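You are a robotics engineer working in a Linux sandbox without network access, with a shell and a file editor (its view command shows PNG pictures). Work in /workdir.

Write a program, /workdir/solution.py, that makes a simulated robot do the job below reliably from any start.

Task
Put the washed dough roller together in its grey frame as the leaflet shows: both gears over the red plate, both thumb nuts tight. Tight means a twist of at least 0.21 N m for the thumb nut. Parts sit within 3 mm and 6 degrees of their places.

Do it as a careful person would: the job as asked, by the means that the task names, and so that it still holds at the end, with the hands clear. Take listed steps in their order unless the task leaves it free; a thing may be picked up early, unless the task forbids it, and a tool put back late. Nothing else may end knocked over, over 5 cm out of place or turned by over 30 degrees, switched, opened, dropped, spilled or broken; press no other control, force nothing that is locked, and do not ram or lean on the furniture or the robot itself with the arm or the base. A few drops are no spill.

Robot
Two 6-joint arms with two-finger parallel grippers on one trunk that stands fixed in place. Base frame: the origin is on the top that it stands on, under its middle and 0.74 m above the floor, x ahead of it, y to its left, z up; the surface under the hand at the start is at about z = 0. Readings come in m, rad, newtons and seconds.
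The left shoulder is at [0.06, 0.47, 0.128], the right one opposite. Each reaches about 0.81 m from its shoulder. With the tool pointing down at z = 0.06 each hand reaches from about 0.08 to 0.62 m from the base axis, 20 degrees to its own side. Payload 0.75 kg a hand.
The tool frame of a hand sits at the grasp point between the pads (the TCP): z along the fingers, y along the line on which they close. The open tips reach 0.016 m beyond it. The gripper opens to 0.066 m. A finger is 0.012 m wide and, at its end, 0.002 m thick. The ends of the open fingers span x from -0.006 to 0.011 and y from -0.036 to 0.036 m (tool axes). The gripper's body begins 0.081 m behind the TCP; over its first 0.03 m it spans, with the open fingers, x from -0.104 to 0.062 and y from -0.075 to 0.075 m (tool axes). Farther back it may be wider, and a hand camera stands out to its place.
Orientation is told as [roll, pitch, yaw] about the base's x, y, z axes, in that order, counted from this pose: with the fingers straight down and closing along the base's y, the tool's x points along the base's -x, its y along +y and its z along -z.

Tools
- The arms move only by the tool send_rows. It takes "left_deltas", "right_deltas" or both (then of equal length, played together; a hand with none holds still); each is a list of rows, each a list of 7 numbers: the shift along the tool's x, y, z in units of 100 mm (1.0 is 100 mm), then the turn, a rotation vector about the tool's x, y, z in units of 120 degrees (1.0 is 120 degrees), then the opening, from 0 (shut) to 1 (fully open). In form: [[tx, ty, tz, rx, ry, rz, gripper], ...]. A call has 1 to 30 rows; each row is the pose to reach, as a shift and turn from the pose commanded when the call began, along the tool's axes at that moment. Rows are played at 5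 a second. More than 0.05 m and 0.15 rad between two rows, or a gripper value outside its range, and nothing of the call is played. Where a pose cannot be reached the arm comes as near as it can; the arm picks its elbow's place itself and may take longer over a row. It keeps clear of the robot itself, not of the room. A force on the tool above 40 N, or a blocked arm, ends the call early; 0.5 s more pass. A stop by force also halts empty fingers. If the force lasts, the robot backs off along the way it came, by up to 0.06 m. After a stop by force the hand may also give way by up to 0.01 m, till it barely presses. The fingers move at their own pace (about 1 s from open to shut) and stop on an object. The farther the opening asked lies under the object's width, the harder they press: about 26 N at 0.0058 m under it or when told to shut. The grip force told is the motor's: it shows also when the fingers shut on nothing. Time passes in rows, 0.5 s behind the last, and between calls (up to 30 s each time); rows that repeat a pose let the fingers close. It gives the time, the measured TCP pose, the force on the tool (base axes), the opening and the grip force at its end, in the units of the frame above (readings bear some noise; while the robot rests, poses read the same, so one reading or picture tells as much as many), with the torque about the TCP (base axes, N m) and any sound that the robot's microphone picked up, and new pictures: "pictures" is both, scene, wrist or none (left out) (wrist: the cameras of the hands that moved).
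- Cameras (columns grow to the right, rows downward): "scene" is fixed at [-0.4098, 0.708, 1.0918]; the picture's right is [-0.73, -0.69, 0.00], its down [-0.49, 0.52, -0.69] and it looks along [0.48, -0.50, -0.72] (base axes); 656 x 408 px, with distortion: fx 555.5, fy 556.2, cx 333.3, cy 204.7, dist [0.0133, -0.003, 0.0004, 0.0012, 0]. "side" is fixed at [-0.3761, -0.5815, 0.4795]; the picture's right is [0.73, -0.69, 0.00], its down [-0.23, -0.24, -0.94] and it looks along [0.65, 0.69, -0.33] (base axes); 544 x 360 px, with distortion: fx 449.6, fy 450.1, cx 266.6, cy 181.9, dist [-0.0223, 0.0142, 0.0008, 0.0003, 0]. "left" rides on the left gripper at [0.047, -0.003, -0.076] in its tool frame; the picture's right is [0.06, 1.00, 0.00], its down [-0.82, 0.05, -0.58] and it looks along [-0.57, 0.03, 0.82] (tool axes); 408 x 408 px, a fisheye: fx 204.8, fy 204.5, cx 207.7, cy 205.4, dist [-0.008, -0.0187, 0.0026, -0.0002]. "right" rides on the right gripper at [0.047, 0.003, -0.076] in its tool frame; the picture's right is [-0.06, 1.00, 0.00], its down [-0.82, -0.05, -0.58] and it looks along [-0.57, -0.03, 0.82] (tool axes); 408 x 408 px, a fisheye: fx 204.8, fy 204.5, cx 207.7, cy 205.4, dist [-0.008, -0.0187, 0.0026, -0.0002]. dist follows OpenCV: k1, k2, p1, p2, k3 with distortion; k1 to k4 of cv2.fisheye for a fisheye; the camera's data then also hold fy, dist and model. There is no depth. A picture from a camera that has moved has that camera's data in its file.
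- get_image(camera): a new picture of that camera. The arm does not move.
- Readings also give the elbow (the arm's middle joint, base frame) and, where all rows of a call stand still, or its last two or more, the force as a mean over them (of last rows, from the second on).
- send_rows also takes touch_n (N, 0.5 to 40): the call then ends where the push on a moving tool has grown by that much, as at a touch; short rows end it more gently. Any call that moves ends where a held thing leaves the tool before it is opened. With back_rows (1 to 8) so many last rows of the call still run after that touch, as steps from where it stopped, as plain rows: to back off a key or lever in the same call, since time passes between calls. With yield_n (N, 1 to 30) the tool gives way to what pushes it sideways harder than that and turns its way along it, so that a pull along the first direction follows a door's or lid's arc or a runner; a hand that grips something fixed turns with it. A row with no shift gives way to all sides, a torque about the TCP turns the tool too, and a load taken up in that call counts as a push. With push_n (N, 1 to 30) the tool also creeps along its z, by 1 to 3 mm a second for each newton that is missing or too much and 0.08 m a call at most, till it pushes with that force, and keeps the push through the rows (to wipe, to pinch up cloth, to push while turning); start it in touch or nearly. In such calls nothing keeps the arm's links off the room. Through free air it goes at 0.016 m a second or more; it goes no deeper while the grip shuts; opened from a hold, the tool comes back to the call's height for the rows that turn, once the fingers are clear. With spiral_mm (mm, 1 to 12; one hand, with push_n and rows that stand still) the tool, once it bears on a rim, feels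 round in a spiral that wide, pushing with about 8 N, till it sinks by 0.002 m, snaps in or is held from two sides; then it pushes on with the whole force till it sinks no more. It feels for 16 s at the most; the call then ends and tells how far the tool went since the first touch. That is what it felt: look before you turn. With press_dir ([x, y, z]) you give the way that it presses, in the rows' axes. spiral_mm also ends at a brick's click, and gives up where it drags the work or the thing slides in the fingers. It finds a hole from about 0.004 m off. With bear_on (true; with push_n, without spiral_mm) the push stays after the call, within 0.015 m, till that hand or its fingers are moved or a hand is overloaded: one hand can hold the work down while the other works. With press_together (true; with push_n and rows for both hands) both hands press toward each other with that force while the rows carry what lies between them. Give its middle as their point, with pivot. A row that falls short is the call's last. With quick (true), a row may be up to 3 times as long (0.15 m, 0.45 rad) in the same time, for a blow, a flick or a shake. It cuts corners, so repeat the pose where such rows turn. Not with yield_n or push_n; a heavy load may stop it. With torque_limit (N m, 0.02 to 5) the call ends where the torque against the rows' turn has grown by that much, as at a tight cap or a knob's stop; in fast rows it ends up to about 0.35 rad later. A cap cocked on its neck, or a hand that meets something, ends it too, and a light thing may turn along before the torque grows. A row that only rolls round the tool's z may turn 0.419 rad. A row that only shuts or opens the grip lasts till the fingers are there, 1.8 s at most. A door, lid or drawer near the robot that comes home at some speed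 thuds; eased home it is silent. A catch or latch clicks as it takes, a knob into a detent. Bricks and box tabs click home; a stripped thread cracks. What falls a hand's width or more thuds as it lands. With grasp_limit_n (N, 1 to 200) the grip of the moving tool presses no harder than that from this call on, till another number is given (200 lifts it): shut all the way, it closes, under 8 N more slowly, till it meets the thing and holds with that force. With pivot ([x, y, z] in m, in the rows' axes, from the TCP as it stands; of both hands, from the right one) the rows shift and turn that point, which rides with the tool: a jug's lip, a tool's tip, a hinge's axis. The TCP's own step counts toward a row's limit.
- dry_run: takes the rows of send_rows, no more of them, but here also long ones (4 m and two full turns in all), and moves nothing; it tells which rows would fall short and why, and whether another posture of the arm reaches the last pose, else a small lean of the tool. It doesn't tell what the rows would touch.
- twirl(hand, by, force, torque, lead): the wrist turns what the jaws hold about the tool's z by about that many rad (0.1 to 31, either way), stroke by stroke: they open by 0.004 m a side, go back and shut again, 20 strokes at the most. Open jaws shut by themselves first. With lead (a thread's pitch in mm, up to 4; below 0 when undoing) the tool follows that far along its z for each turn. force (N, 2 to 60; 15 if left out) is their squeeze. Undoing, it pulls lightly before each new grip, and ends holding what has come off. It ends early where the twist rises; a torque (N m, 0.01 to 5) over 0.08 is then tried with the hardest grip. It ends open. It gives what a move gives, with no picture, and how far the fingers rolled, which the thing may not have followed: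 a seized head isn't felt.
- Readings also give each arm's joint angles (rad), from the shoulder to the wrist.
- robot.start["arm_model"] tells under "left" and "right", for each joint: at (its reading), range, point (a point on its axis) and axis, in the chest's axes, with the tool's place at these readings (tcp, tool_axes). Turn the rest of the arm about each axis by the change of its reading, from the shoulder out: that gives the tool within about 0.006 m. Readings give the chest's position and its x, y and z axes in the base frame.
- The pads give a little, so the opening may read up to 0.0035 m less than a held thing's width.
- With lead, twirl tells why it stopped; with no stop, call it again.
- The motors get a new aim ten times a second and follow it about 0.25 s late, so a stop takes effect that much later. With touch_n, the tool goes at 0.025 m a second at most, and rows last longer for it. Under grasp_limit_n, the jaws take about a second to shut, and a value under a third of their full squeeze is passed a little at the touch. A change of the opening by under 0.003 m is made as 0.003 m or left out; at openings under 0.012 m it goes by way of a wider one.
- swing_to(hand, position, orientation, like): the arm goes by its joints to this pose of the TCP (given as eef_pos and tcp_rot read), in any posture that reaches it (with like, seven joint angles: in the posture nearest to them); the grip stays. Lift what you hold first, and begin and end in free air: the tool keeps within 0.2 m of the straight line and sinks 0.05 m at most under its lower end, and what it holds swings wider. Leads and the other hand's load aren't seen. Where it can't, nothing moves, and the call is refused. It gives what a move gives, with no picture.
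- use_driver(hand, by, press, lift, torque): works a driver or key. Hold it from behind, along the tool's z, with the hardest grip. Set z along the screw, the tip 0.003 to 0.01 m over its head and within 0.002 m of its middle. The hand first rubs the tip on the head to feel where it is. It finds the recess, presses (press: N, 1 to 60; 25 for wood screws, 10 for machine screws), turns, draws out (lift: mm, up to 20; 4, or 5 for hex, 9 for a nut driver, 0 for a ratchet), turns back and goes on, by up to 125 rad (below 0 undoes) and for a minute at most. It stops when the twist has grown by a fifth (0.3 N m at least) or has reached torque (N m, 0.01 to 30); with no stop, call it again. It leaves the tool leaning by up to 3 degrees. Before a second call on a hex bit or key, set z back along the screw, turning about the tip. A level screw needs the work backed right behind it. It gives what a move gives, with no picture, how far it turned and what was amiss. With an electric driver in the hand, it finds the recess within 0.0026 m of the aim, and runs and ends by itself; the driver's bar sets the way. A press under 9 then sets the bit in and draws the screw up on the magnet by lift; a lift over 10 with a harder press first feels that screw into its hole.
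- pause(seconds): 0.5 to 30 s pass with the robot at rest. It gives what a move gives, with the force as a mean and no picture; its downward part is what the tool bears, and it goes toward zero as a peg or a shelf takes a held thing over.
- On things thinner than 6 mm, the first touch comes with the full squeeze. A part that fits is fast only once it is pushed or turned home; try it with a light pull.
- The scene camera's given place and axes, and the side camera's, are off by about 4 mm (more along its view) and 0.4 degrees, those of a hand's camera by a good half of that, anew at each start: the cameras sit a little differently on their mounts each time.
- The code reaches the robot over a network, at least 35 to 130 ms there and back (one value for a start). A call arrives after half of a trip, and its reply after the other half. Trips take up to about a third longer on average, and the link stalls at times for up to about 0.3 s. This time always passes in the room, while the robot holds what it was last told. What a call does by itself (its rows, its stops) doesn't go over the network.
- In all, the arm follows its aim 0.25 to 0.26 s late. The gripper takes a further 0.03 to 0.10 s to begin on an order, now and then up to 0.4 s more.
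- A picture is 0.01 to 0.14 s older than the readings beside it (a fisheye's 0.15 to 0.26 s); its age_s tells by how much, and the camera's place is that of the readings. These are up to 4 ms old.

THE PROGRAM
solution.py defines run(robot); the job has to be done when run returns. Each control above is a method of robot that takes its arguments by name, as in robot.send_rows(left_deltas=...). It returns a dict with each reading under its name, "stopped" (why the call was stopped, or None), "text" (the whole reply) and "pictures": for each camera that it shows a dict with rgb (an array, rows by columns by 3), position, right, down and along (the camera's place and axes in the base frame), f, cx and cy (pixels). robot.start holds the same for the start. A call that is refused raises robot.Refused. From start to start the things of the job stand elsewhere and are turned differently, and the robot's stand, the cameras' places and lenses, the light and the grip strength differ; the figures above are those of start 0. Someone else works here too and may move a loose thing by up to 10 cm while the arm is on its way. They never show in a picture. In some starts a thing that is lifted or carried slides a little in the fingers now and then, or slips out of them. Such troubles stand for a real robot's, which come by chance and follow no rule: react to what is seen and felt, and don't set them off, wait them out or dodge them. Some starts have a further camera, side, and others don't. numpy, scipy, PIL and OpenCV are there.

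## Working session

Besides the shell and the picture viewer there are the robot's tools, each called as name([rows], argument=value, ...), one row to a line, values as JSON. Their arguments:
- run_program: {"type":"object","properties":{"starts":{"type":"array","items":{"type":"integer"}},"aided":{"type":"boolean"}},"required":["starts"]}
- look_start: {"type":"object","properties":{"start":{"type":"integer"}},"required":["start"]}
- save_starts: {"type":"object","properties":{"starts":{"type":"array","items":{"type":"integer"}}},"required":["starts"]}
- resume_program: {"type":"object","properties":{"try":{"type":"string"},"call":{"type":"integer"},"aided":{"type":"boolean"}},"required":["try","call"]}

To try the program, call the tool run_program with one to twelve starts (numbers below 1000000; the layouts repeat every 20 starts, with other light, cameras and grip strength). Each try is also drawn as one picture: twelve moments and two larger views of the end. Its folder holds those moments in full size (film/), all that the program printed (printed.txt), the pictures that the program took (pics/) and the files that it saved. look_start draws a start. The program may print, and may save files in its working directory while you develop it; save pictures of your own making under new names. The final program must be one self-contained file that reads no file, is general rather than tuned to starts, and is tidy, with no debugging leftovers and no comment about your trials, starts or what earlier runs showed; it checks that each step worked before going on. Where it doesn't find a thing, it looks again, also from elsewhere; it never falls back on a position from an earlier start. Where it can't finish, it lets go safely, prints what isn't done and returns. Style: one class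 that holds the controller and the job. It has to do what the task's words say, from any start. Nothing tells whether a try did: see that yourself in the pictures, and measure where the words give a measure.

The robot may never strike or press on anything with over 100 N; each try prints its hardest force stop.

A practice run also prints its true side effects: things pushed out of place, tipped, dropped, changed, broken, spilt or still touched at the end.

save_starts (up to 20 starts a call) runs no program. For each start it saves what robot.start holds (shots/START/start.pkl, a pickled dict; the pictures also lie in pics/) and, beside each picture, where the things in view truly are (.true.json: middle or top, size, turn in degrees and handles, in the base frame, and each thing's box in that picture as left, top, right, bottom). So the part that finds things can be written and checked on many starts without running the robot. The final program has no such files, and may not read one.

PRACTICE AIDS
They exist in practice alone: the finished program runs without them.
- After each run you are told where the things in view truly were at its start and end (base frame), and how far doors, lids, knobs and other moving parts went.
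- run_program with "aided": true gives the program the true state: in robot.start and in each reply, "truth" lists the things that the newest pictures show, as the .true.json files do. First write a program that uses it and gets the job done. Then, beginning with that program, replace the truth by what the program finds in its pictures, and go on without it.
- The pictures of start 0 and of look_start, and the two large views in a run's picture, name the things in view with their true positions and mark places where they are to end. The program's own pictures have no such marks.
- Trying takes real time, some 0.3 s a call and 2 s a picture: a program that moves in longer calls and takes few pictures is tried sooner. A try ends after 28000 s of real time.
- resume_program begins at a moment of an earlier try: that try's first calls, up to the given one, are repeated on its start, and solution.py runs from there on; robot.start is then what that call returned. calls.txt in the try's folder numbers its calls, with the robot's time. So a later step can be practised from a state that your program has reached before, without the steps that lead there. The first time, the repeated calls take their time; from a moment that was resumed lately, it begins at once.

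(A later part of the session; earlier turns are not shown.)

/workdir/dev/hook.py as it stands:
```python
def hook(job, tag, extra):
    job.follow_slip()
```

```bash
cd /workdir; cat src/c_vision.py
```

```text
# ---------------------------------------------------------------- pictures

LYING_SLACK = (8 * MM, 8 * MM, 2.5 * MM, 0.6 * DEG, 0.6 * DEG, 10 * DEG)
FLAT_SLACK = [1.5 * MM] * 3 + [0.1 * DEG] * 2 + [3 * DEG]
FREE_SLACK = [1.5 * MM] * 3 + [3 * DEG] * 3


def project(view, points):
    """Pixels of points in the base frame."""
    p = (points - view.pose[:3, 3]) @ view.pose[:3, :3]
    k = view.dist
    if view.fisheye:
        off_axis = np.hypot(p[:, 0], p[:, 1]) + 1e-12
        angle = np.arctan2(off_axis, p[:, 2])
        a2 = np.minimum(angle, 1.5) ** 2
        flat = p[:, :2] * (angle * (1 + a2 * (k[0] + a2 * (k[1] + a2 * (k[2] + a2 * k[3]))))
                           / off_axis)[:, None]
    else:
        a, b = np.clip(p[:, :2] / np.maximum(p[:, 2:], 1e-3), -1.5, 1.5).T
        r2 = a * a + b * b
        gain = 1 + r2 * (k[0] + r2 * (k[1] + r2 * k[4]))
        flat = np.c_[a * gain + 2 * k[2] * a * b + k[3] * (r2 + 2 * a * a),
                     b * gain + 2 * k[3] * a * b + k[2] * (r2 + 2 * b * b)]
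    return flat * view.focal + view.centre


def sight_line(view, pixel):
    """Direction in the base frame in which a pixel looks."""
    undistort = cv2.fisheye.undistortPoints if view.fisheye else cv2.undistortPoints
    flat = ((np.asarray(pixel, float) - view.centre) / view.focal).reshape(1, 1, 2)
    return view.pose[:3, :3] @ unit(np.r_[undistort(flat, np.eye(3), view.dist).ravel(), 1])


def at_height(view, pixel, height):
    line = sight_line(view, pixel)
    return view.pose[:3, 3] + line * (height - view.pose[2, 3]) / min(line[2], -1e-3)


def make_view(picture):
    """A picture with its lens, its place and its colour gradients."""
    rgb = np.asarray(picture['rgb'], np.float32)[..., :3]
    smooth = cv2.GaussianBlur(rgb, (0, 0), 0.5)
    view = Bunch(
        rgb=smooth, fisheye=picture.get('model') == 'fisheye',
        focal=np.array([picture['f'], picture.get('fy', picture['f'])]),
        centre=np.array([picture['cx'], picture['cy']]),
        dist=np.array(picture.get('dist', [0.0] * 5), float),
        pose=from_axes([picture[axis] for axis in ('right', 'down', 'along')], picture['position']),
        dx=cv2.Scharr(smooth, -1, 1, 0) / 32, dy=cv2.Scharr(smooth, -1, 0, 1) / 32,
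        light=cv2.GaussianBlur(rgb.mean(2), (0, 0), 3) + 25, edges={}, colours=None, fingers=[])
    view.usable = np.zeros(rgb.shape[:2], bool)
    view.usable[3:-3, 3:-3] = True
    if view.fisheye:
        rows, columns = np.indices(rgb.shape[:2])
        view.usable &= np.hypot(columns - view.centre[0], rows - view.centre[1]) < 1.035 * view.focal[0]
    return view


def lookup(image, pixels):
    columns = np.clip(np.rint(pixels[..., 0]).astype(int), 0, image.shape[1] - 1)
    rows = np.clip(np.rint(pixels[..., 1]).astype(int), 0, image.shape[0] - 1)
    return image[rows, columns]


def in_sight(view, points, hiders=()):
    """Which points lie in the picture, with neither the fingers nor the (shape, pose) hiders before them."""
    seen = lookup(view.usable, project(view, points))
    for group, grow in ((view.fingers, 0.8 * MM), (hiders, -0.06 * MM)):
        for shape, pose in group:
            back = inverse(pose)
            eye, local = apply(back, view.pose[:3, 3]), apply(back, points)
            near = seen & (norm(np.cross(unit(local - eye), shape.centre - eye)) < shape.radius + MM)
            if near.any():
                seen[near] = ~hides(shape, eye, local[near], grow)
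    return seen


def facing(shape, sight):
    """Which of the first edge samples, seen along these lines, are creases on the near side or outlines."""
    count = sight.shape[-2]
    left, right = ((sight * normals[:count]).sum(-1) > 0 for normals in (shape.left, shape.right))
    return np.where(shape.smooth[:count], left != right, left | right)


def visible_edges(view, shape, pose, hiders=(), most=500):
    """Indices of the edge samples that show in the picture, and the share that nothing else hides."""
    eye = apply(inverse(pose), view.pose[:3, 3])
    sight = unit(eye - shape.points)
    index = np.flatnonzero(facing(shape, sight) & (np.abs((sight * shape.along).sum(1)) < 0.98))[:3 * most]
    index = index[~hides(shape, eye, shape.points[index])]
    seen = in_sight(view, apply(pose, shape.points[index]), hiders)
    return index[seen][:most], seen.sum() / max(1, len(seen))


def edge_pixels(view, points, along):
    """Pixels of edge points and the normals of the edges there."""
    pixels, ahead = np.split(project(view, np.vstack([points, points + 1e-4 * along])), 2)
    tangent = unit(ahead - pixels)
    return pixels, np.c_[-tangent[:, 1], tangent[:, 0]]


def find_edges(view, pixels, normals, spread):
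    """Offset of the likeliest picture edge along each normal, and the trust in it (0 to 1)."""
    reach = np.ceil(2.5 * spread + 1)
    offsets = np.arange(-reach, reach + 0.1, 0.5, dtype=np.float32)
    (u, v), (nu, nv) = (a.astype(np.float32).T[..., None] for a in (pixels, normals))
    dx, dy = (sum(cv2.remap(image, u + nu * offsets - side * nv, v + nv * offsets + side * nu,
                            cv2.INTER_CUBIC) for side in (-0.9, 0.9)) for image in (view.dx, view.dy))
    across = norm(dx * nu[..., None] + dy * nv[..., None])
    lengthwise = norm(dx * nv[..., None] - dy * nu[..., None])
    strength = np.maximum(across - 0.7 * lengthwise, 0) / (0.042 * lookup(view.light, pixels)[:, None])
    before, here, after = strength[:, :-2], strength[:, 1:-1], strength[:, 2:]
    peak = (here > before) & (here >= after)
    place = np.where(peak, offsets[1:-1] + 0.25 * (before - after)
                     / np.minimum(before - 2 * here + after, -1e-9), 0)
    weight = (peak * here ** 2 / (here ** 2 + 1) * (1 + 0.25 * np.log1p(here))
              * np.exp(-0.5 * (place / spread) ** 2))
    best = np.arange(len(pixels)), weight.argmax(1)
    return place[best], weight[best] / (weight.sum(1) + 0.25)


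def fit_points(view, edges_at, centre, slack, spreads):
    """The motion that lays edges on the picture's edges.

    edges_at(motion) gives the points and directions of the unmoved edges to use. The motion is a
    shift and turn in the axes of the pose `centre`, held back by the six standard deviations `slack`.
    """
    step, result = np.zeros(6), Bunch(motion=np.eye(4), quality=0.0, evidence=0.0, information=np.zeros((6, 6)))
    stiffness, axes = np.diag(1 / np.square(slack)), centre[:3, :3]
    for count, spread in enumerate(spreads):
        if count % 3 == 0:
            points, along = edges_at(result.motion)
            if len(points) < 15:
                result.quality = 0.0
                break
        moved = apply(result.motion, points)
        pixels, normals = edge_pixels(view, moved, along @ result.motion[:3, :3].T)
        offset, trust = find_edges(view, pixels, normals, spread)
        nudged = project(view, (moved + 1e-5 * axes.T[:, None]).reshape(-1, 3)).reshape(3, -1, 2)
        slope = ((nudged - pixels) * normals).sum(2).T / 1e-5
        slope = np.c_[slope, np.cross((moved - centre[:3, 3]) @ axes - step[:3], slope)]
        weighted = slope.T * trust * min(0.5, 150 / len(points)) / spread ** 2
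        result.information = weighted @ slope
        step += np.linalg.solve(result.information + stiffness, weighted @ offset - stiffness @ step)
        result.motion, result.quality = about(centre, rigid(step[:3], step[3:])), trust.mean()
        result.evidence = (trust - 0.53).sum()
    return result


def fit(view, shape, pose, slack, hiders=(), centre=None, spreads=(2.5, 2, 1.5, 1.2, 1, 0.8, 0.8)):
    """The pose near the given one in which the shape best matches the picture."""
    shown = []

    def edges_at(motion):
        index, share = visible_edges(view, shape, motion @ pose, hiders)
        shown.append(share)
        return apply(pose, shape.points[index]), shape.along[index] @ pose[:3, :3].T

    if centre is None:
        centre = rigid(apply(pose, shape.centre))
    result = fit_points(view, edges_at, centre, slack, spreads)
    result.pose, result.shown, result.centre = result.motion @ pose, shown[-1], centre
    return result


def edge_map(view, blur):
    """How much of an edge of each of eight directions lies at or near each pixel."""
    if blur not in view.edges:
        xx, xy, yy = ((a * b).mean(2) / view.light ** 2
                      for a, b in ((view.dx, view.dx), (view.dx, view.dy), (view.dy, view.dy)))
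        layers = []
        for angle in np.arange(8) * np.pi / 8:
            c, s = float(np.cos(angle)), float(np.sin(angle))
            across = np.abs(c * c * xx + 2 * c * s * xy + s * s * yy)
            strength = np.maximum(np.sqrt(across) - 1.2 * np.sqrt(np.abs(xx + yy - across)), 0)
            strength = cv2.dilate(strength / (strength + 0.04) * view.usable, np.ones((3, 3)))
            layers.append(cv2.GaussianBlur(strength, (0, 0), blur))
        layers = np.stack(layers, 2)
        view.edges[blur] = layers - 0.6 * layers.mean(2, keepdims=True)
    return view.edges[blur]


def edge_layer(normals):
    return np.rint(np.arctan2(normals[:, 1], normals[:, 0]) * 8 / np.pi).astype(int) % 8


def rank(view, shape, poses, hiders=(), reach=0, blur=1.2, alike=False):
    """(score, pose, pixel of the shape's middle) for each pose, best first.

    Each outline may slide by `reach` pixels. With `alike`, all poses show the same edges.
    """
    layers = edge_map(view, blur)
    steps = np.linspace(-reach, reach, min(2 * reach + 1, 13))
    slides = np.stack(np.meshgrid(steps, steps), 2).reshape(-1, 1, 2)
    if alike:
        index = visible_edges(view, shape, poses[len(poses) // 2], hiders, 160)[0]
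    ranking = []
    for pose in poses:
        if not alike:
            index = visible_edges(view, shape, pose, hiders, 120)[0]
        if len(index) < 15:
            continue
        pixels, normals = edge_pixels(view, apply(pose, shape.points[index]),
                                      shape.along[index] @ pose[:3, :3].T)
        spots = np.clip(np.rint(pixels + slides).astype(int), 0, np.array(layers.shape[1::-1]) - 1)
        scores = layers[spots[..., 1], spots[..., 0], edge_layer(normals)].sum(1) / (len(index) + 10)
        middle = project(view, apply(pose, shape.centre)[None])[0] + slides[scores.argmax(), 0]
        ranking.append((scores.max(), pose, middle))
    return sorted(ranking, key=lambda entry: -entry[0])


def slid(view, shape, pose, pixel):
    """The pose, shifted level so that the shape's middle shows at the pixel."""
    middle = apply(pose, shape.centre)
    return rigid(at_height(view, pixel, middle[2]) - middle) @ pose


def grounded(view, shape, found):
    """The pose of a fit, moved along its sight line to the height and slant at which it was guessed to rest."""
    level = turn(Z, twist(found.motion)[5]) @ inverse(found.motion) @ found.pose
    return slid(view, shape, level, project(view, apply(found.pose, shape.centre)[None])[0])


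def silhouette(view, things):
    """Mask of the pixels that the (shape, pose) things cover."""
    mask = np.zeros(view.usable.shape, np.uint8)
    for shape, pose in things:
        pixels = np.rint(project(view, apply(pose, shape.corners)) * 8).astype(np.int32)
        for piece in np.split(pixels, np.cumsum([len(hull.points) for hull in shape.hulls[:-1]])):
            cv2.fillConvexPoly(mask, cv2.convexHull(piece), 1, shift=3)
    return mask > 0


def widened(mask, pixels):
    return cv2.dilate(mask.astype(np.uint8), np.ones((2 * pixels + 1,) * 2)) > 0


def colour_masks(view):
    """Pixels of each of the parts' colours, judged against the pale table."""
    if view.colours is None:
        sample = view.rgb[::4, ::4][view.usable[::4, ::4]]
        white = np.median(sample[sample.sum(1) >= np.median(sample.sum(1))], 0)
        r, g, b = np.moveaxis((cv2.GaussianBlur(view.rgb, (0, 0), 0.6) + 4) / (white + 4), 2, 0)
        masks = {'red': (r > 1.7 * g) & (r > 1.6 * b) & (r > 0.25),
                 'green': (g > 1.3 * r) & (g > 1.12 * b) & (g > 0.12),
                 'blue': (b > 1.45 * r) & (b > 1.2 * g) & (b > 0.15),
                 'brass': (g - b > 0.3 * r) & (r > 0.97 * g) & (g - b > 1.5 * (r - g)) & (r > 0.2)}
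        masks['black'] = (r + g + b < 1.62) & (r < 1.3 * b + 0.02) & ~np.any(list(masks.values()), 0)
        view.free = view.usable & ~widened(silhouette(view, view.fingers), 2)
        view.colours = {name: mask & view.free for name, mask in masks.items()}
    return view.colours


def blobs(mask):
    """(area, middle pixel) of the patches in a mask, largest first."""
    mask = cv2.morphologyEx(mask.astype(np.uint8), cv2.MORPH_CLOSE, np.ones((3, 3)))
    mask = cv2.morphologyEx(mask, cv2.MORPH_OPEN, np.ones((3, 3)))
    _, _, stats, middles = cv2.connectedComponentsWithStats(mask)
    return sorted(((area, middle) for area, middle in zip(stats[1:, 4], middles[1:]) if area >= 20),
                  key=lambda blob: -blob[0])


def match(view, kind, pose, slack, hiders, centre=None, **options):
    """The fit of a part, scored by its edges and by how well its colours fill their outlines."""
    result = fit(view, kind.shape, pose, slack, hiders, centre, **options)
    colours = colour_masks(view)
    eye, middle = view.pose[:3, 3], apply(result.pose, kind.patch.centre)
    nearer = [(shape, place) for shape, place in hiders
              if hides(shape, apply(inverse(place), eye), apply(inverse(place), middle)[None])[0]]
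    free = view.free & ~silhouette(view, nearer)
    outline = silhouette(view, [(kind.patch, result.pose)]) & free
    rim = widened(outline, 5) & ~widened(silhouette(view, [(kind.shape, result.pose), *hiders]), 1)
    result.filled, spilt = ((colours[kind.colour] & zone).sum() / (outline.sum() + 1) for zone in (outline, rim))
    result.area = outline.sum()
    result.score = result.quality * min(1.0, result.filled + kind.gloss) / (1 + 2 * spilt)
    return result


def wheel_agrees(view, kind, pose):
    """Whether a roller at this pose shows a handwheel exactly if its kind has one."""
    wheel = silhouette(view, [(HANDWHEEL, pose)]) & view.free & ~silhouette(view, [(kind.patch, pose)])
    return wheel.sum() > 30 and (colour_masks(view)['black'][wheel].mean() > 0.45) == kind.handwheel


def refind(view, kind, pose, hiders):
    """The match of a part that should lie within a centimetre or so of a pose."""
    reach = int(np.clip(1.5 / norm(pose[:3, 3] - view.pose[:3, 3]), 3, 12))
    centre = rigid(apply(pose, kind.shape.centre))
    poses = [about(centre, turn(Z, yaw * DEG)) @ pose for yaw in (0, -4, 4, -9, 9)]
    ranking = rank(view, kind.shape, poses, hiders, reach)[:3] + rank(view, kind.shape, poses, hiders, 2 * reach, 2)[:2]
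    guesses = [slid(view, kind.shape, guess, middle) for _, guess, middle in ranking] or [pose]
    return max((match(view, kind, guess, LYING_SLACK, hiders) for guess in guesses), key=lambda found: found.score)


def refind_either_way(view, kind, pose, hiders):
    """The match of a part that may also lie the other way up."""
    found, flipped = refind(view, kind, pose, hiders), refind(view, kind, pose @ kind.flip, hiders)
    return flipped if flipped.evidence > found.evidence + 2 and flipped.score > GOOD_MATCH else found


def identify(view, kind, area, pixel, hiders, rests):
    """The best match of a kind of part with a patch of its colour, or None."""
    matches = []
    for rest in rests:
        if 0.25 < area / (silhouette(view, [(kind.patch, slid(view, kind.patch, rest, pixel))]).sum() + 1) < 3:
            poses = [slid(view, kind.patch, pose, pixel) for pose in headings(kind, rest, kind.yaw_step)]
            matches += [match(view, kind, slid(view, kind.shape, pose, middle), LYING_SLACK, hiders) for _, pose, middle
                        in rank(view, kind.shape, poses, hiders, 2 + int(0.25 * area ** 0.5))[:3]]
    matches = [found for found in matches if kind.handwheel is None or wheel_agrees(view, kind, found.pose)]
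    return max(matches, key=lambda found: found.score, default=None)


def coloured_spots(views, colour, things, same_colour):
    """Middles of the lumps of space between the things that the views agree to show in a colour, largest first."""
    grid = np.moveaxis(np.mgrid[-0.15:0.75:0.007, -0.8:0.8:0.007, 0.005:0.17:0.007], 0, -1)
    points, tells, shows = grid.reshape(-1, 3), [], []
    for view in views:
        mask, pixels = colour_masks(view)[colour], project(view, points)
        free = view.free & ~widened(silhouette(view, same_colour), 3)
        sight = view.pose[:3, 3] - points
        tells.append(lookup(free, pixels) & (norm(sight) < np.minimum(0.45, 2 * sight[:, 2])))
        shows.append(lookup(mask, pixels) & tells[-1])
    index = np.flatnonzero(np.sum(shows, 0) >= 2)
    for shape, pose in things:
        index = index[distance(shape, apply(inverse(pose), points[index])) > 2 * MM]
    seen = np.array([in_sight(view, points[index], things) for view in views])
    looks, hits = ((seen & np.array(votes)[:, index]).sum(0) for votes in (tells, shows))
    weights = np.zeros(grid.shape[:3])
    weights.flat[index] = np.maximum(hits - 2 * (looks - hits) - 1, 0)
    labels, count = ndimage.label(weights)
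    lumps = [(weights[labels == k].sum(), np.average(grid[labels == k], 0, weights[labels == k]))
             for k in range(1, count + 1)]
    log('  lumps', [(int(w), m / MM) for w, m in sorted(lumps, key=lambda lump: -lump[0])[:5]])  #D
    return [middle for weight, middle in sorted(lumps, key=lambda lump: -lump[0]) if weight > 8]


def has_room(kind, pose, things):
    """Whether a part can lie at a pose among things, of which the rest and the leaflet are modelled generously."""
    skin = apply(pose, kind.skin)
    return all(clearance(skin, [(shape, place)]) > (-16 if shape is LEAFLET_STAND else -3.5) * MM
               for shape, place in things if shape is not REST) and skin[:, 2].min() > -8 * MM


def blank_covered(view, spot, reach, hiders):
    """Takes the pixels out of a view in which the surroundings of a spot are hidden."""
    steps = np.arange(-reach, reach, 1.5 * MM)
    points = spot + np.stack(np.meshgrid(steps, steps, [0]), -1).reshape(-1, 3)
    points = points[lookup(view.usable, project(view, points))]
    columns, rows = np.rint(project(view, points[~in_sight(view, points, hiders)])).astype(int).T
    covered = np.zeros_like(view.usable)
    covered[rows, columns] = True
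    colour_masks(view)
    view.free = view.free & ~widened(covered, 1)


def agreement(view, kind, turns, places, blur):
    """For many poses at once: how well a part's edges and colour lie on those of the picture."""
    count = 160 if kind.handwheel is None else 400
    points, along, back = kind.shape.points[:count], kind.shape.along[:count], turns.transpose(0, 2, 1)
    shown = facing(kind.shape, (view.pose[:3, 3] - places) @ turns - points)
    pixels, normals = edge_pixels(view, (points @ back + places)[shown], (along @ back)[shown])
    strengths = lookup(edge_map(view, blur), pixels)[np.arange(len(pixels)), edge_layer(normals)]
    edges = np.zeros(shown.shape)
    edges[shown] = np.where(lookup(view.free, pixels), strengths, 0.1)
    inner = (kind.patch.centre + 0.85 * (kind.spots - kind.patch.centre)) @ back + places
    pixels = project(view, inner.reshape(-1, 3)).reshape(len(turns), -1, 2)
    filled = np.where(lookup(view.free, pixels), lookup(colour_masks(view)[kind.colour], pixels), 0.8)
    return edges.sum(1) / (shown.sum(1) + 10) + 0.3 * filled.mean(1)


def any_poses(views, kind, spot, flat):
    """Likely poses of a part that lies flat, or in any way, with its colour at a spot, by climbing from many."""
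    def placed():
        return (middles - turns @ kind.patch.centre)[:, None]

    random, brood = np.random.default_rng(0), 40 if flat else 1
    turns = Rotation.random(4000, random).as_matrix()
    if flat:
        turns = np.repeat([pose[:3, :3] for rest in kind.rests for pose in headings(kind, rest, 10)], brood, 0)
    middles = random.normal(spot, kind.patch.radius * (0.25 if kind.colour == 'black' else 0.17), (len(turns), 3))
    for size in np.geomspace(1, 0.12, 16):
        scores = sum(agreement(view, kind, turns, placed(), 4 if size > 0.5 and not flat else 2) for view in views)
        best = scores.reshape(-1, brood).argmax(1) + np.arange(0, len(scores), brood)
        best, brood = best[np.argsort(-scores[best])[:int(260 * size)]], 10
        turns, middles = np.repeat(turns[best], brood, 0), np.repeat(middles[best], brood, 0)
        steps = random.normal(0, size, (len(turns), 6)) * (np.arange(len(turns)) % brood > 0)[:, None]
        middles = middles + steps[:, :3] * 3.5 * MM
        turns = Rotation.from_rotvec(steps[:, 3:] * (Z if flat else 5) * MM / kind.shape.radius).as_matrix() @ turns
    return [from_axes(axes.T, place[0]) for axes, place in zip(turns[::brood], placed()[::brood])]


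def locate(views, kind, spot, hiders):
    """Score and pose of a part that lies in any way with its colour at a spot. Lying flat is the likelier way."""
    found = [(0.0, None)]
    for view in views:
        blank_covered(view, spot, 1.6 * kind.patch.radius, [thing for thing in hiders if thing[0] is FRAME])
    for flat, slack in ((True, FLAT_SLACK), (False, FREE_SLACK)):
        for pose in any_poses(views, kind, spot, flat):
            scores = []
            for view in views * 2:
                result = match(view, kind, pose, slack, hiders)
                pose = result.pose
                scores.append((result.score, result.shown * min(1, result.area / 50) + 0.05))
            scores, shares = np.transpose(scores[len(views):])
            if has_room(kind, pose, hiders):
                found.append((np.average(scores, weights=shares) + 0.03 * flat, pose))
    return max(found, key=lambda entry: entry[0])
```

```bash
cd /workdir; cat src/b_models.py; cat dev/devtail.py
```

```text
# ---------------------------------------------------------------- the things
# In the frame's axes x runs along the rollers toward the red plate.

def frame_pieces():
    pieces = [box(-85, 115, -75, 75, 0, 8), box(79, 112.5, -50, 50, 8, 12.5),
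              box(115, 138, -12.4, 12.4, 0, 3), box(-108, -85, -12.4, 12.4, 0, 3)]
    post = np.vstack([box(57, 73, 15.5, 36, 8, 124), box(59, 71, 17.5, 36, 124, 128)])
    key = np.vstack([box(-20, 20, 43, 63, 45.6, 53.6), box(-18, 18, 45, 61, 53.6, 58.3)])
    for side in (1, -1):
        pieces += [post * [side, 1, 1], post * [side, -1, 1],
                   box(57, 73, -15.5, 15.5, 8, 30) * [side, 1, 1],
                   cylinder(3.8, 128, 156, 65 * side, 27 * side),
                   box(-25.7, 25.7, 37.2, 68.7, 8, 45.6) * [1, side, 1], key * [1, side, 1]]
    return pieces


def block_pieces(height, groove_above, groove_below):
    angles = np.linspace(0, np.pi / 2, 5)
    arc = 6.5 * np.c_[np.sin(angles), np.cos(angles)]
    half = [box(-11.5, 11.5, 6.5, 15, 0, height), box(8.5, 11.5, 15, 19, 0, height),
            box(-11.5, -8.5, 15, 19, 0, height)]
    half += [np.array([(x, y, z) for x in (-11.5, 11.5) for y, depth in arc[k:k + 2]
                       for z in (depth * groove_below, height - depth * groove_above)]) for k in range(4)]
    return half + [piece * [1, -1, 1] for piece in half]


def roller_pieces(handwheel, ribs=True):
    pieces = [disc(6, -82, 101 if handwheel else 94), disc(9.3, -53, 53), disc(21, 83.5, 93.3),
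              disc(14 if ribs else 20.1, -48.6, 48.6)]
    if ribs:
        pieces += [disc(20.1, 15.33 * k - 1.15, 15.33 * k + 1.15) for k in range(-2, 3)]
        pieces += [disc(20.1, 44.7, 48.6), disc(20.1, -48.6, -44.7)]
    return pieces + [disc(27.5, 101, 111)] * handwheel


def chute_pieces():
    return [box(-46, 46, -28, 28, 15, 18), box(42.5, 46, -28, 28, 18, 34),
            box(-46, -42.5, -28, 28, 18, 34), box(-24.5, 24.5, -14.3, 14.3, 0, 15)]


def bridge_pieces():
    return [box(53, 77, -38, 38, 0, 12), box(-77, -53, -38, 38, 0, 12), box(-53, 53, -14, 14, 0, 12)]


def leaflet_model():
    """The leaning board with its printed grid; y runs away from the reader."""
    def on_board(points):
        return apply(turn(X, 62 * DEG), np.array(points, float))

    lines = [[(-202, up, 0.1), (202, up, 0.1)] for up in (8, 95, 183, 270)]
    lines += [[(across, 95, 0.1), (across, 270, 0.1)] for across in (-101, 0, 101)]
    return edge_model([on_board(box(-210, 210, 0, 300, -1, 0))], map(on_board, lines), step=5)


FRAME = edge_model(frame_pieces(), step=2)
FRAME_WALLS = solid(frame_pieces()[4:])
RED_PLATE = np.array([96, 0, 12.5]) * MM
LEAFLET = leaflet_model()
LEAFLET_STAND = solid([np.vstack([box(-210, 210, -10, 185, 0, 0), box(-210, 210, 135, 145, 267, 267)])])
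WALL = solid([box(-900, 900, 195, 400, 0, 900)])
HANDWHEEL = solid([disc(27.5, 101, 111)])
REST = solid([box(-75, 75, -80, 80, 0, 12), box(55, 75, -80, 80, 0, 39), box(-75, -55, -80, 80, 0, 39)])
# The space over the frame that a part which has fallen on it may take up.
SHROUD = solid([box(-100, 115, -85, 85, 0, 185)])
ROBOT_FEET = solid([cylinder(50, 0, 700), cylinder(105, 0, 30, 60, 470), cylinder(105, 0, 30, 60, -470),
                    cylinder(70, 0, 190, 60, 470), cylinder(70, 0, 190, 60, -470)])


# ---------------------------------------------------------------- the hand, in the tool's axes

FULL_OPENING = 0.066
PINCH = np.array([2.5, 0, 15.4]) * MM
PAD_SPOTS = PINCH - np.array([(2, 0, 3.2), (-2, 0, 3.2), (0, 0, 1)]) * MM
FINGER_PIECES = [np.vstack([box(-1.6, 8, 0, 3, 15, 15.4), box(-13, 14.5, 3.3, 22, -20, -20),
                            box(-25, 21, 5.5, 27, -45, -45)]),
                 box(-29, 29.5, 6.5, 29, -62, -41), box(-21, 20, 7.5, 28, -74, -60)]
FINGERS = {side: solid([piece * [1, side, 1] for piece in FINGER_PIECES]) for side in (1, -1)}
FINGER_POINTS = surface_points(FINGERS[1], 4.5 * MM)
RAIL = solid([box(-22, 19, -75, 75, -100, -73)])
PALM_POINTS = np.vstack([
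    surface_points(RAIL, 6 * MM),
    surface_points(solid([box(-33, 28, -30, 30, -130, -84), box(-102, -48, -21, 21, -150, -90),
                          box(38, 55, -9, 9, -95, -72)]), 7 * MM),
    surface_points(solid([box(-35, 35, -35, 35, -235, -130)]), 20 * MM)])


def hand_points(opening):
    finger = FINGER_POINTS + Y * opening / 2
    return np.vstack([finger, finger * [1, -1, 1], PALM_POINTS])


def finger_lines(opening):
    """Points and directions of the finger edges that the hand camera sees against the room."""
    corners = np.array([(7.96, 0, 15.4), (-0.9, -0.15, 14.9), (-23.1, 6.1, -45.6),
                        (7.95, 3.56, 15.6), (14.2, 22.2, -19.9)]) * MM + Y * opening / 2
    points, along = [], []
    for a, b, count in ((0, 1, 8), (1, 2, 30), (3, 4, 25)):
        for side in (1, -1):
            start, end = corners[[a, b]] * [1, side, 1]
            points += list(start + np.linspace(0.1, 0.92, count)[:, None] * (end - start))
            along += [unit(end - start)] * count
    return np.array(points), np.array(along)


# ---------------------------------------------------------------- the parts and the steps

TILTS = range(-40, 41, 10)
ALL_ROUND = range(-180, 180, 10)
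ON_SIDE, ON_END, OVERTURNED = turn(X, np.pi / 2), turn(Y, np.pi / 2), turn(X, np.pi)


def pinches(point, yaws, width, tilts, beyond=0.0, pinch=PINCH, cost=0.0, seats=True):
    """Grasps with the fingertips at or beyond a point of a part, leaning about the closing line."""
    grasps = []
    for yaw, tilt in itertools.product(yaws, tilts):
        corner = 0 if beyond else 4.5 * abs(np.sin(tilt * DEG))
        tool = (rigid((point + Z * corner) * MM, Z * yaw * DEG) @ TOOL_DOWN @ turn(Y, tilt * DEG)
                @ rigid(Z * beyond * MM - pinch))
        grasps.append(Bunch(tool=tool, width=width * MM, cost=cost, seats=seats))
    return grasps


def bite(kind, tool, opening):
    """Where along their line open pads would meet a part, and how poorly; None if they wouldn't hold it.

    The tool pose is given in the part's axes.
    """
    step = 0.5 * MM
    across = np.arange(-opening / 2, opening / 2, step)
    lines = apply(tool, PAD_SPOTS[:, None] + across[:, None] * Y)
    ends, squareness = [], 1.0
    for gaps in distance(kind.body, lines.reshape(-1, 3)).reshape(len(lines), -1):
        inside = np.flatnonzero(gaps < 0)
        if len(inside) < 3 or inside[0] < 2 or inside[-1] > len(gaps) - 3:
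            return None
        first, last = inside[[0, -1]]
        ends.append(across[[first, last]])
        squareness = min(squareness, min(gaps[first - 2] - gaps[first - 1], gaps[last + 2] - gaps[last + 1]) / step)
    widths = np.ptp(ends, axis=1) + step
    flaw = 20 * (1 - squareness) + 2 * np.ptp(widths) / MM
    return Bunch(width=widths.mean(), middle=np.mean(ends), flaw=flaw) if flaw < 8 and squareness > 0.75 else None


def make_kind(name, colour, pieces, grasps, seats, entry, lines=(), lies=(), **more):
    """A kind of part.

    `entry` is the height over its seat at which it first has to fit. `alike` are the motions that
    leave it as it is, `rests` the ways it lies on the table, upright first, and `laid` the way in
    which it is laid out. `patch` is the piece of it that shows its colour.
    """
    kind = Bunch(name=name, colour=colour, shape=edge_model(pieces, lines), grasps=grasps,
                 seats=[rigid(np.multiply(seat, MM)) for seat in seats], entry=entry * MM, hover=(entry + 22) * MM,
                 alike=[np.eye(4), turn(Z, np.pi)], yaw_step=10, upright=np.eye(4), laid=np.eye(4), drops=[0.0],
                 mass=0.03, gloss=0.3, pitch=None, handwheel=None, lean_cost=0.0)
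    kind.body = kind.patch = kind.shape
    vars(kind).update(more)
    kind.flip = about(rigid(kind.shape.centre), OVERTURNED)
    kind.skin = surface_points(kind.body, 7 * MM)
    kind.spots = np.random.default_rng(0).permutation(surface_points(kind.patch, 4 * MM))[:60]
    kind.rests = [raised(pose, -apply(pose, kind.shape.corners)[:, 2].min()) for pose in (kind.upright, *lies)]
    return kind


def block_kind(name, colour, height, grooves, seat, tips, **more):
    middle = (0, 0, height / 2)
    grasps = pinches((0, 0, tips), [90], 23, TILTS) + pinches(middle, [90], 23, ALL_ROUND, 2, cost=5)
    for tilt in ALL_ROUND:
        # A finger has to lie across a flange: along the channel between the flanges it would wedge.
        for x in [0] if 40 <= abs(tilt) <= 140 else [10, -10]:
            grasps += pinches((x, 0, height / 2), [0], 38, [tilt], 2, cost=12, seats=False)
    alike, lies = [np.eye(4), turn(Z, np.pi)], [ON_END, ON_SIDE]
    if grooves[0] == grooves[1]:
        alike += [raised(OVERTURNED @ pose, height * MM) for pose in alike]
    else:
        lies.append(OVERTURNED)
    return make_kind(name, colour, block_pieces(height, *grooves), grasps, [(65, 0, seat), (-65, 0, seat)],
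                     128 - seat, lies=lies, alike=alike, **more)


def roller_kind(name, handwheel, seat, balance, slope):
    grasps = pinches((balance, 0, 0), [0, 180], 40, range(-30, 31, 10), 8)
    for shift in (0, -12, 12):
        grasps += pinches((balance + shift, 0, 0), [0, 180], 40, TILTS, 5, cost=16 + abs(shift), seats=False)
    return make_kind(
        name, 'brass', roller_pieces(handwheel), grasps,
        [(0.6, 0, seat)], 6, hover=(152 - seat) * MM, handwheel=handwheel, mass=0.25, gloss=0.8,
        alike=[turn(X, lean * DEG) for lean in (0, -8, 8, -16, 16, -25, 25)], lean_cost=0.5, yaw_step=6,
        upright=turn(Y, -slope * DEG), laid=rigid(Z * 36 * MM),
        body=solid(roller_pieces(handwheel, ribs=False)), patch=solid([disc(21, 83.5, 93.3)]))


def chute_kind():
    grasps = [grasp for y in (0, -10, 10)
              for grasp in pinches((44.25, y, 22), [90, -90], 3.5, TILTS, cost=(y / 8) ** 2)]
    grasps += pinches((0, 0, 16.5), [0], 56, ALL_ROUND, 6, cost=8, seats=False)
    return make_kind('dough chute', 'green', chute_pieces(), grasps, [(0, 53, 45.6), (0, -53, 45.6)], 12.7,
                     lies=[ON_SIDE, OVERTURNED])


def bridge_kind():
    grasps = pinches((0, 0, 4), [0], 28, TILTS) + pinches((0, 0, 6), [0], 28, ALL_ROUND, 2, cost=8, seats=False)
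    return make_kind('bridge bar', 'black', bridge_pieces(), grasps, [(0, 0, 128)], 28, lies=[ON_SIDE, OVERTURNED],
                     lines=[ring(4.5, z, 65 * side, 27 * side) for side in (1, -1) for z in (-0.05, 12.05)])


def nut_kind():
    grasps = [grasp for tilt in (0, 2, -2, 4, -4, 6, -6)
              for grasp in pinches((0, 0, 4.5 + abs(tilt) / 2), [0], 28, [tilt], pinch=PINCH * Z, cost=abs(tilt))]
    for tilt in ALL_ROUND:
        level, beyond = (10.5, 4) if abs(tilt) < 60 else (10.5, 7) if abs(tilt) < 120 else (8.5, 2)
        grasps += pinches((0, 0, level), [0], 28, [tilt], beyond, seats=False)
    return make_kind('thumb nut', 'brass', [cylinder(15, 5.5, 16), cylinder(9, 0, 5.5)], grasps,
                     [(65, 27, 140), (-65, -27, 140)], 16, lines=[ring(4.2, 16.05), ring(4.2, -0.05)],
                     lies=[ON_END, OVERTURNED], alike=[turn(Z, yaw * DEG) for yaw in range(0, 360, 30)],
                     pitch=1.25 * MM)


CHUTE = chute_kind()
STEPS = [block_kind('lower bearing block', 'brass', 18, (1, 0), 30, 6, drops=np.arange(0, 0.041, 0.004)),
         roller_kind('handwheel roller', True, 47.5, 15.3, 2.8),
         block_kind('middle bearing block', 'blue', 41, (1, 1), 48, 26),
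         roller_kind('plain roller', False, 88.5, 7.7, 0.4),
         block_kind('upper bearing block', 'black', 38, (0, 1), 89, 25),
         CHUTE, bridge_kind(), nut_kind()]


def headings(kind, rest, step):
    """The poses of a part that rests in some way, turned about the vertical as far as they differ."""
    def repeats(yaw):
        return any(angle_of(inverse(rest @ alike) @ turn(Z, yaw * DEG) @ rest) < DEG for alike in kind.alike)

    span = step if repeats(30) else 180 if repeats(180) else 360
    return [turn(Z, yaw * DEG) @ rest for yaw in range(0, span, step)]


# ================================================================ DEV ONLY
import pickle, time, traceback, re, os, sys, ctypes, glob
np.set_printoptions(suppress=True, precision=1, linewidth=200, sign=' ')
for _l in glob.glob(os.path.dirname(np.__file__) + '/../*.libs/*openblas*'):
    for _n in ('scipy_openblas_set_num_threads64_', 'scipy_openblas_set_num_threads', 'openblas_set_num_threads64_', 'openblas_set_num_threads'):
        try: getattr(ctypes.CDLL(_l), _n)(1)
        except Exception: pass
DEV = Bunch(calls=0, notes=[], snaps=[], out=None, pic=None, t0=time.process_time(), truth=None, log=[], npic=0, clock=0)
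_SHAPES = {id(FRAME): 'FRAME', id(LEAFLET): 'LEAFLET', id(LEAFLET_STAND): 'LEAFLET_STAND', id(REST): 'REST'}
for _i, _k in enumerate(STEPS):
    _SHAPES[id(_k.body)] = f'STEPS[{_i}].body'; _SHAPES[id(_k.shape)] = f'STEPS[{_i}].shape'
def log(*a):
    s = ' '.join(('%.1f' % x) if isinstance(x, float) and abs(x) > 1 else str(x) for x in a)
    s = re.sub(r'np\.float\d\d\(([^)]*)\)', r'\1', s); s = re.sub(r'(?<=\S)  +', ' ', s).replace('array', '')
    if DEV.out: DEV.out.write(f'{DEV.calls:3d} p{DEV.npic:<3d}{s}\n'); DEV.out.flush()
    else: print(s)
def notes(text): return ' | '.join(l for l in text.split('\n') if not re.match(r'(clock|left_|right_|chest|stops so far|(left|right) joints allow)', l))[:600]
def note(tag, **k): DEV.notes.append(dict(k, tag=tag, call=DEV.calls))
def snap(tag, view, things, hiders=(), back=0):
    enc = lambda L: [(_SHAPES[id(s)], p) for s, p in L]
    DEV.snaps.append(dict(tag=tag, call=DEV.calls, pic=DEV.npic + back, pose=view.pose, fingers=[p for s, p in view.fingers], things=enc(things), hiders=enc(hiders)))
def _ids():
    d = {}
    for i, k in enumerate(STEPS):
        d[id(k)] = f'STEPS[{i}]'
        for j, s in enumerate(k.seats): d[id(s)] = f'STEPS[{i}].seats[{j}]'
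    return d
def checkpoint(job, tag, extra):
    if not DEV.out: return
    ids = _ids()
    with open(f'state_{DEV.calls}_{tag}.pkl', 'wb') as f:
        p = pickle.Pickler(f); p.persistent_id = lambda o: ids.get(id(o))
        p.dump(({k: v for k, v in vars(job).items() if k != 'robot'}, tag, extra))
    log('CHECKPOINT', tag, 'cpu %.0f clock %.0f' % (time.process_time() - DEV.t0, DEV.clock))
def restore(path, robot=None):
    with open(path, 'rb') as f:
        u = pickle.Unpickler(f); u.persistent_load = lambda s: eval(s); state, tag, extra = u.load()
    job = Assembler.__new__(Assembler); job.shrouded = job.shaken = False; job.random = np.random.default_rng(0); vars(job).update(state); job.robot = robot
    for p in job.loose + job.seated: vars(p).setdefault('aloft', p.span == 0)
    return job, tag, extra
def report_survey(job):
    log('frame', twist(job.frame) * 1e3, 'rms', np.sqrt((job.cal_residual ** 2).mean(1)))
    for a in job.arms: log('errors', a.name, a.errors * 1e3)
    for p in sorted(job.loose, key=lambda p: p.kind.name):
        m = apply(p.pose, p.kind.shape.centre); e = ''
        T = [t for t in DEV.truth.values() if t['name'] == p.kind.name]
        if T: e = min((m - t['centre'] for t in T), key=norm) / MM
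        log('  loose', p.kind.name, m / MM, round(p.score, 2), round(p.span, 2), e)
class Proxy:
    def __init__(s, r): s.r = r; s.start = r.start; s.Refused = r.Refused; DEV.truth = {}; s.keep('start', {}, r.start)
    def keep(s, name, k, r):
        for t in r.get('truth') or []: DEV.truth[t['name'], tuple(np.round(t['centre'], 2))] = t
        DEV.clock = r.get('clock', DEV.clock)
        pics = {c: dict(p, rgb=cv2.imencode('.png', np.asarray(p['rgb']))[1]) for c, p in (r.get('pictures') or {}).items()}
        if name == 'get_image': DEV.npic += 1
        DEV.log.append((name, k, dict(r, pictures=pics)))
        n = notes(r.get('text', ''))
        if n and name not in ('get_image', 'start') and not r.get('stopped') and DEV.out: log('   >', name, n)
    def __getattr__(s, name):
        def call(**k):
            DEV.calls += 1
            r = getattr(s.r, name)(**k); s.keep(name, k, r); return r
        return call
RESUME = None
DROP = 0
ONLY = UNTIL = None
_locate = locate
def locate(views, kind, spot, hiders):
    if DEV.out:
        DEV.notes.append(dict(tag='locate', call=DEV.calls, pic=DEV.npic, n=len(views), kind=STEPS.index(kind) if False else [k is kind for k in STEPS].index(True), spot=spot))
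    return _locate(views, kind, spot, hiders)
_to_do = Assembler.to_do
Assembler.to_do = lambda job: [k for k in _to_do(job) if UNTIL is None or any(k is s for s in STEPS[:UNTIL + 1])]
_set_in = Assembler.set_in
def _dropping(job, arm, plan):
    if not hasattr(DEV, 'rng'): DEV.rng = np.random.default_rng(int(abs(job.frame[0, 3]) * 1e7)); DEV.dropped = set()
    key = arm.part.kind.name, job.wanting(arm.part.kind)
    if DROP and key not in DEV.dropped and (ONLY is None or any(arm.part.kind is STEPS[i] for i in ONLY)):
        DEV.dropped.add(key)
        if DEV.rng.random() < DROP:
            goal = raised(job.frame @ plan.seat @ plan.place.alike @ inverse(arm.held), arm.part.kind.hover)
            path = job.route(arm, joints_for(arm, goal))
            for other in job.arms:
                if other is not arm: job.park(other)
            path = [arm.q] + path; qs = [q for a, b in zip(path, path[1:]) for q in np.linspace(a, b, 20)]
            far = DEV.rng.uniform(0, 0.11)
            k = next(k for k, q in enumerate(qs) if norm((true_tool(arm, q) - goal)[:2, 3]) <= far + 0.001)
            job.follow(arm, qs[5:k:5] + [qs[k]])
            log('! DROP', arm.part.kind.name, apply(inverse(job.frame), (arm.tool @ arm.held)[:3, 3]) / MM)
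            part, arm.part = arm.part, None; job.set_jaws(arm, arm.width + 0.02); arm.part = part
            raise InterruptedError('test')
    return _set_in(job, arm, plan)
Assembler.set_in = _dropping
def run(robot):
    DEV.out = open('log.txt', 'w'); robot = Proxy(robot)
    try:
        if RESUME:
            job, tag, extra = restore(RESUME, robot); DEV.calls = int(os.path.basename(RESUME).split('_')[1]); job.take_reading(robot.start)
            if os.path.exists('/workdir/dev/hook.py') and HOOK:
                exec(open('/workdir/dev/hook.py').read(), globals()); hook(job, tag, extra); return
            job.shrouded = False
            if tag == 'slip': job.follow_slip()
            if tag == 'set_in':
                try: job.set_in(extra.pick.arm, extra)
                except InterruptedError: job.follow_slip()
        else: job = Assembler(robot)
        job.run()
    except Exception:
        log(traceback.format_exc()); print(traceback.format_exc()[-400:])
    finally:
        pickle.dump(dict(log=DEV.log, notes=DEV.notes, snaps=DEV.snaps), open('dev.pkl', 'wb'))
        print('calls', DEV.calls, 'pics', DEV.npic, 'cpu %.0f' % (time.process_time() - DEV.t0))
HOOK = False
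```

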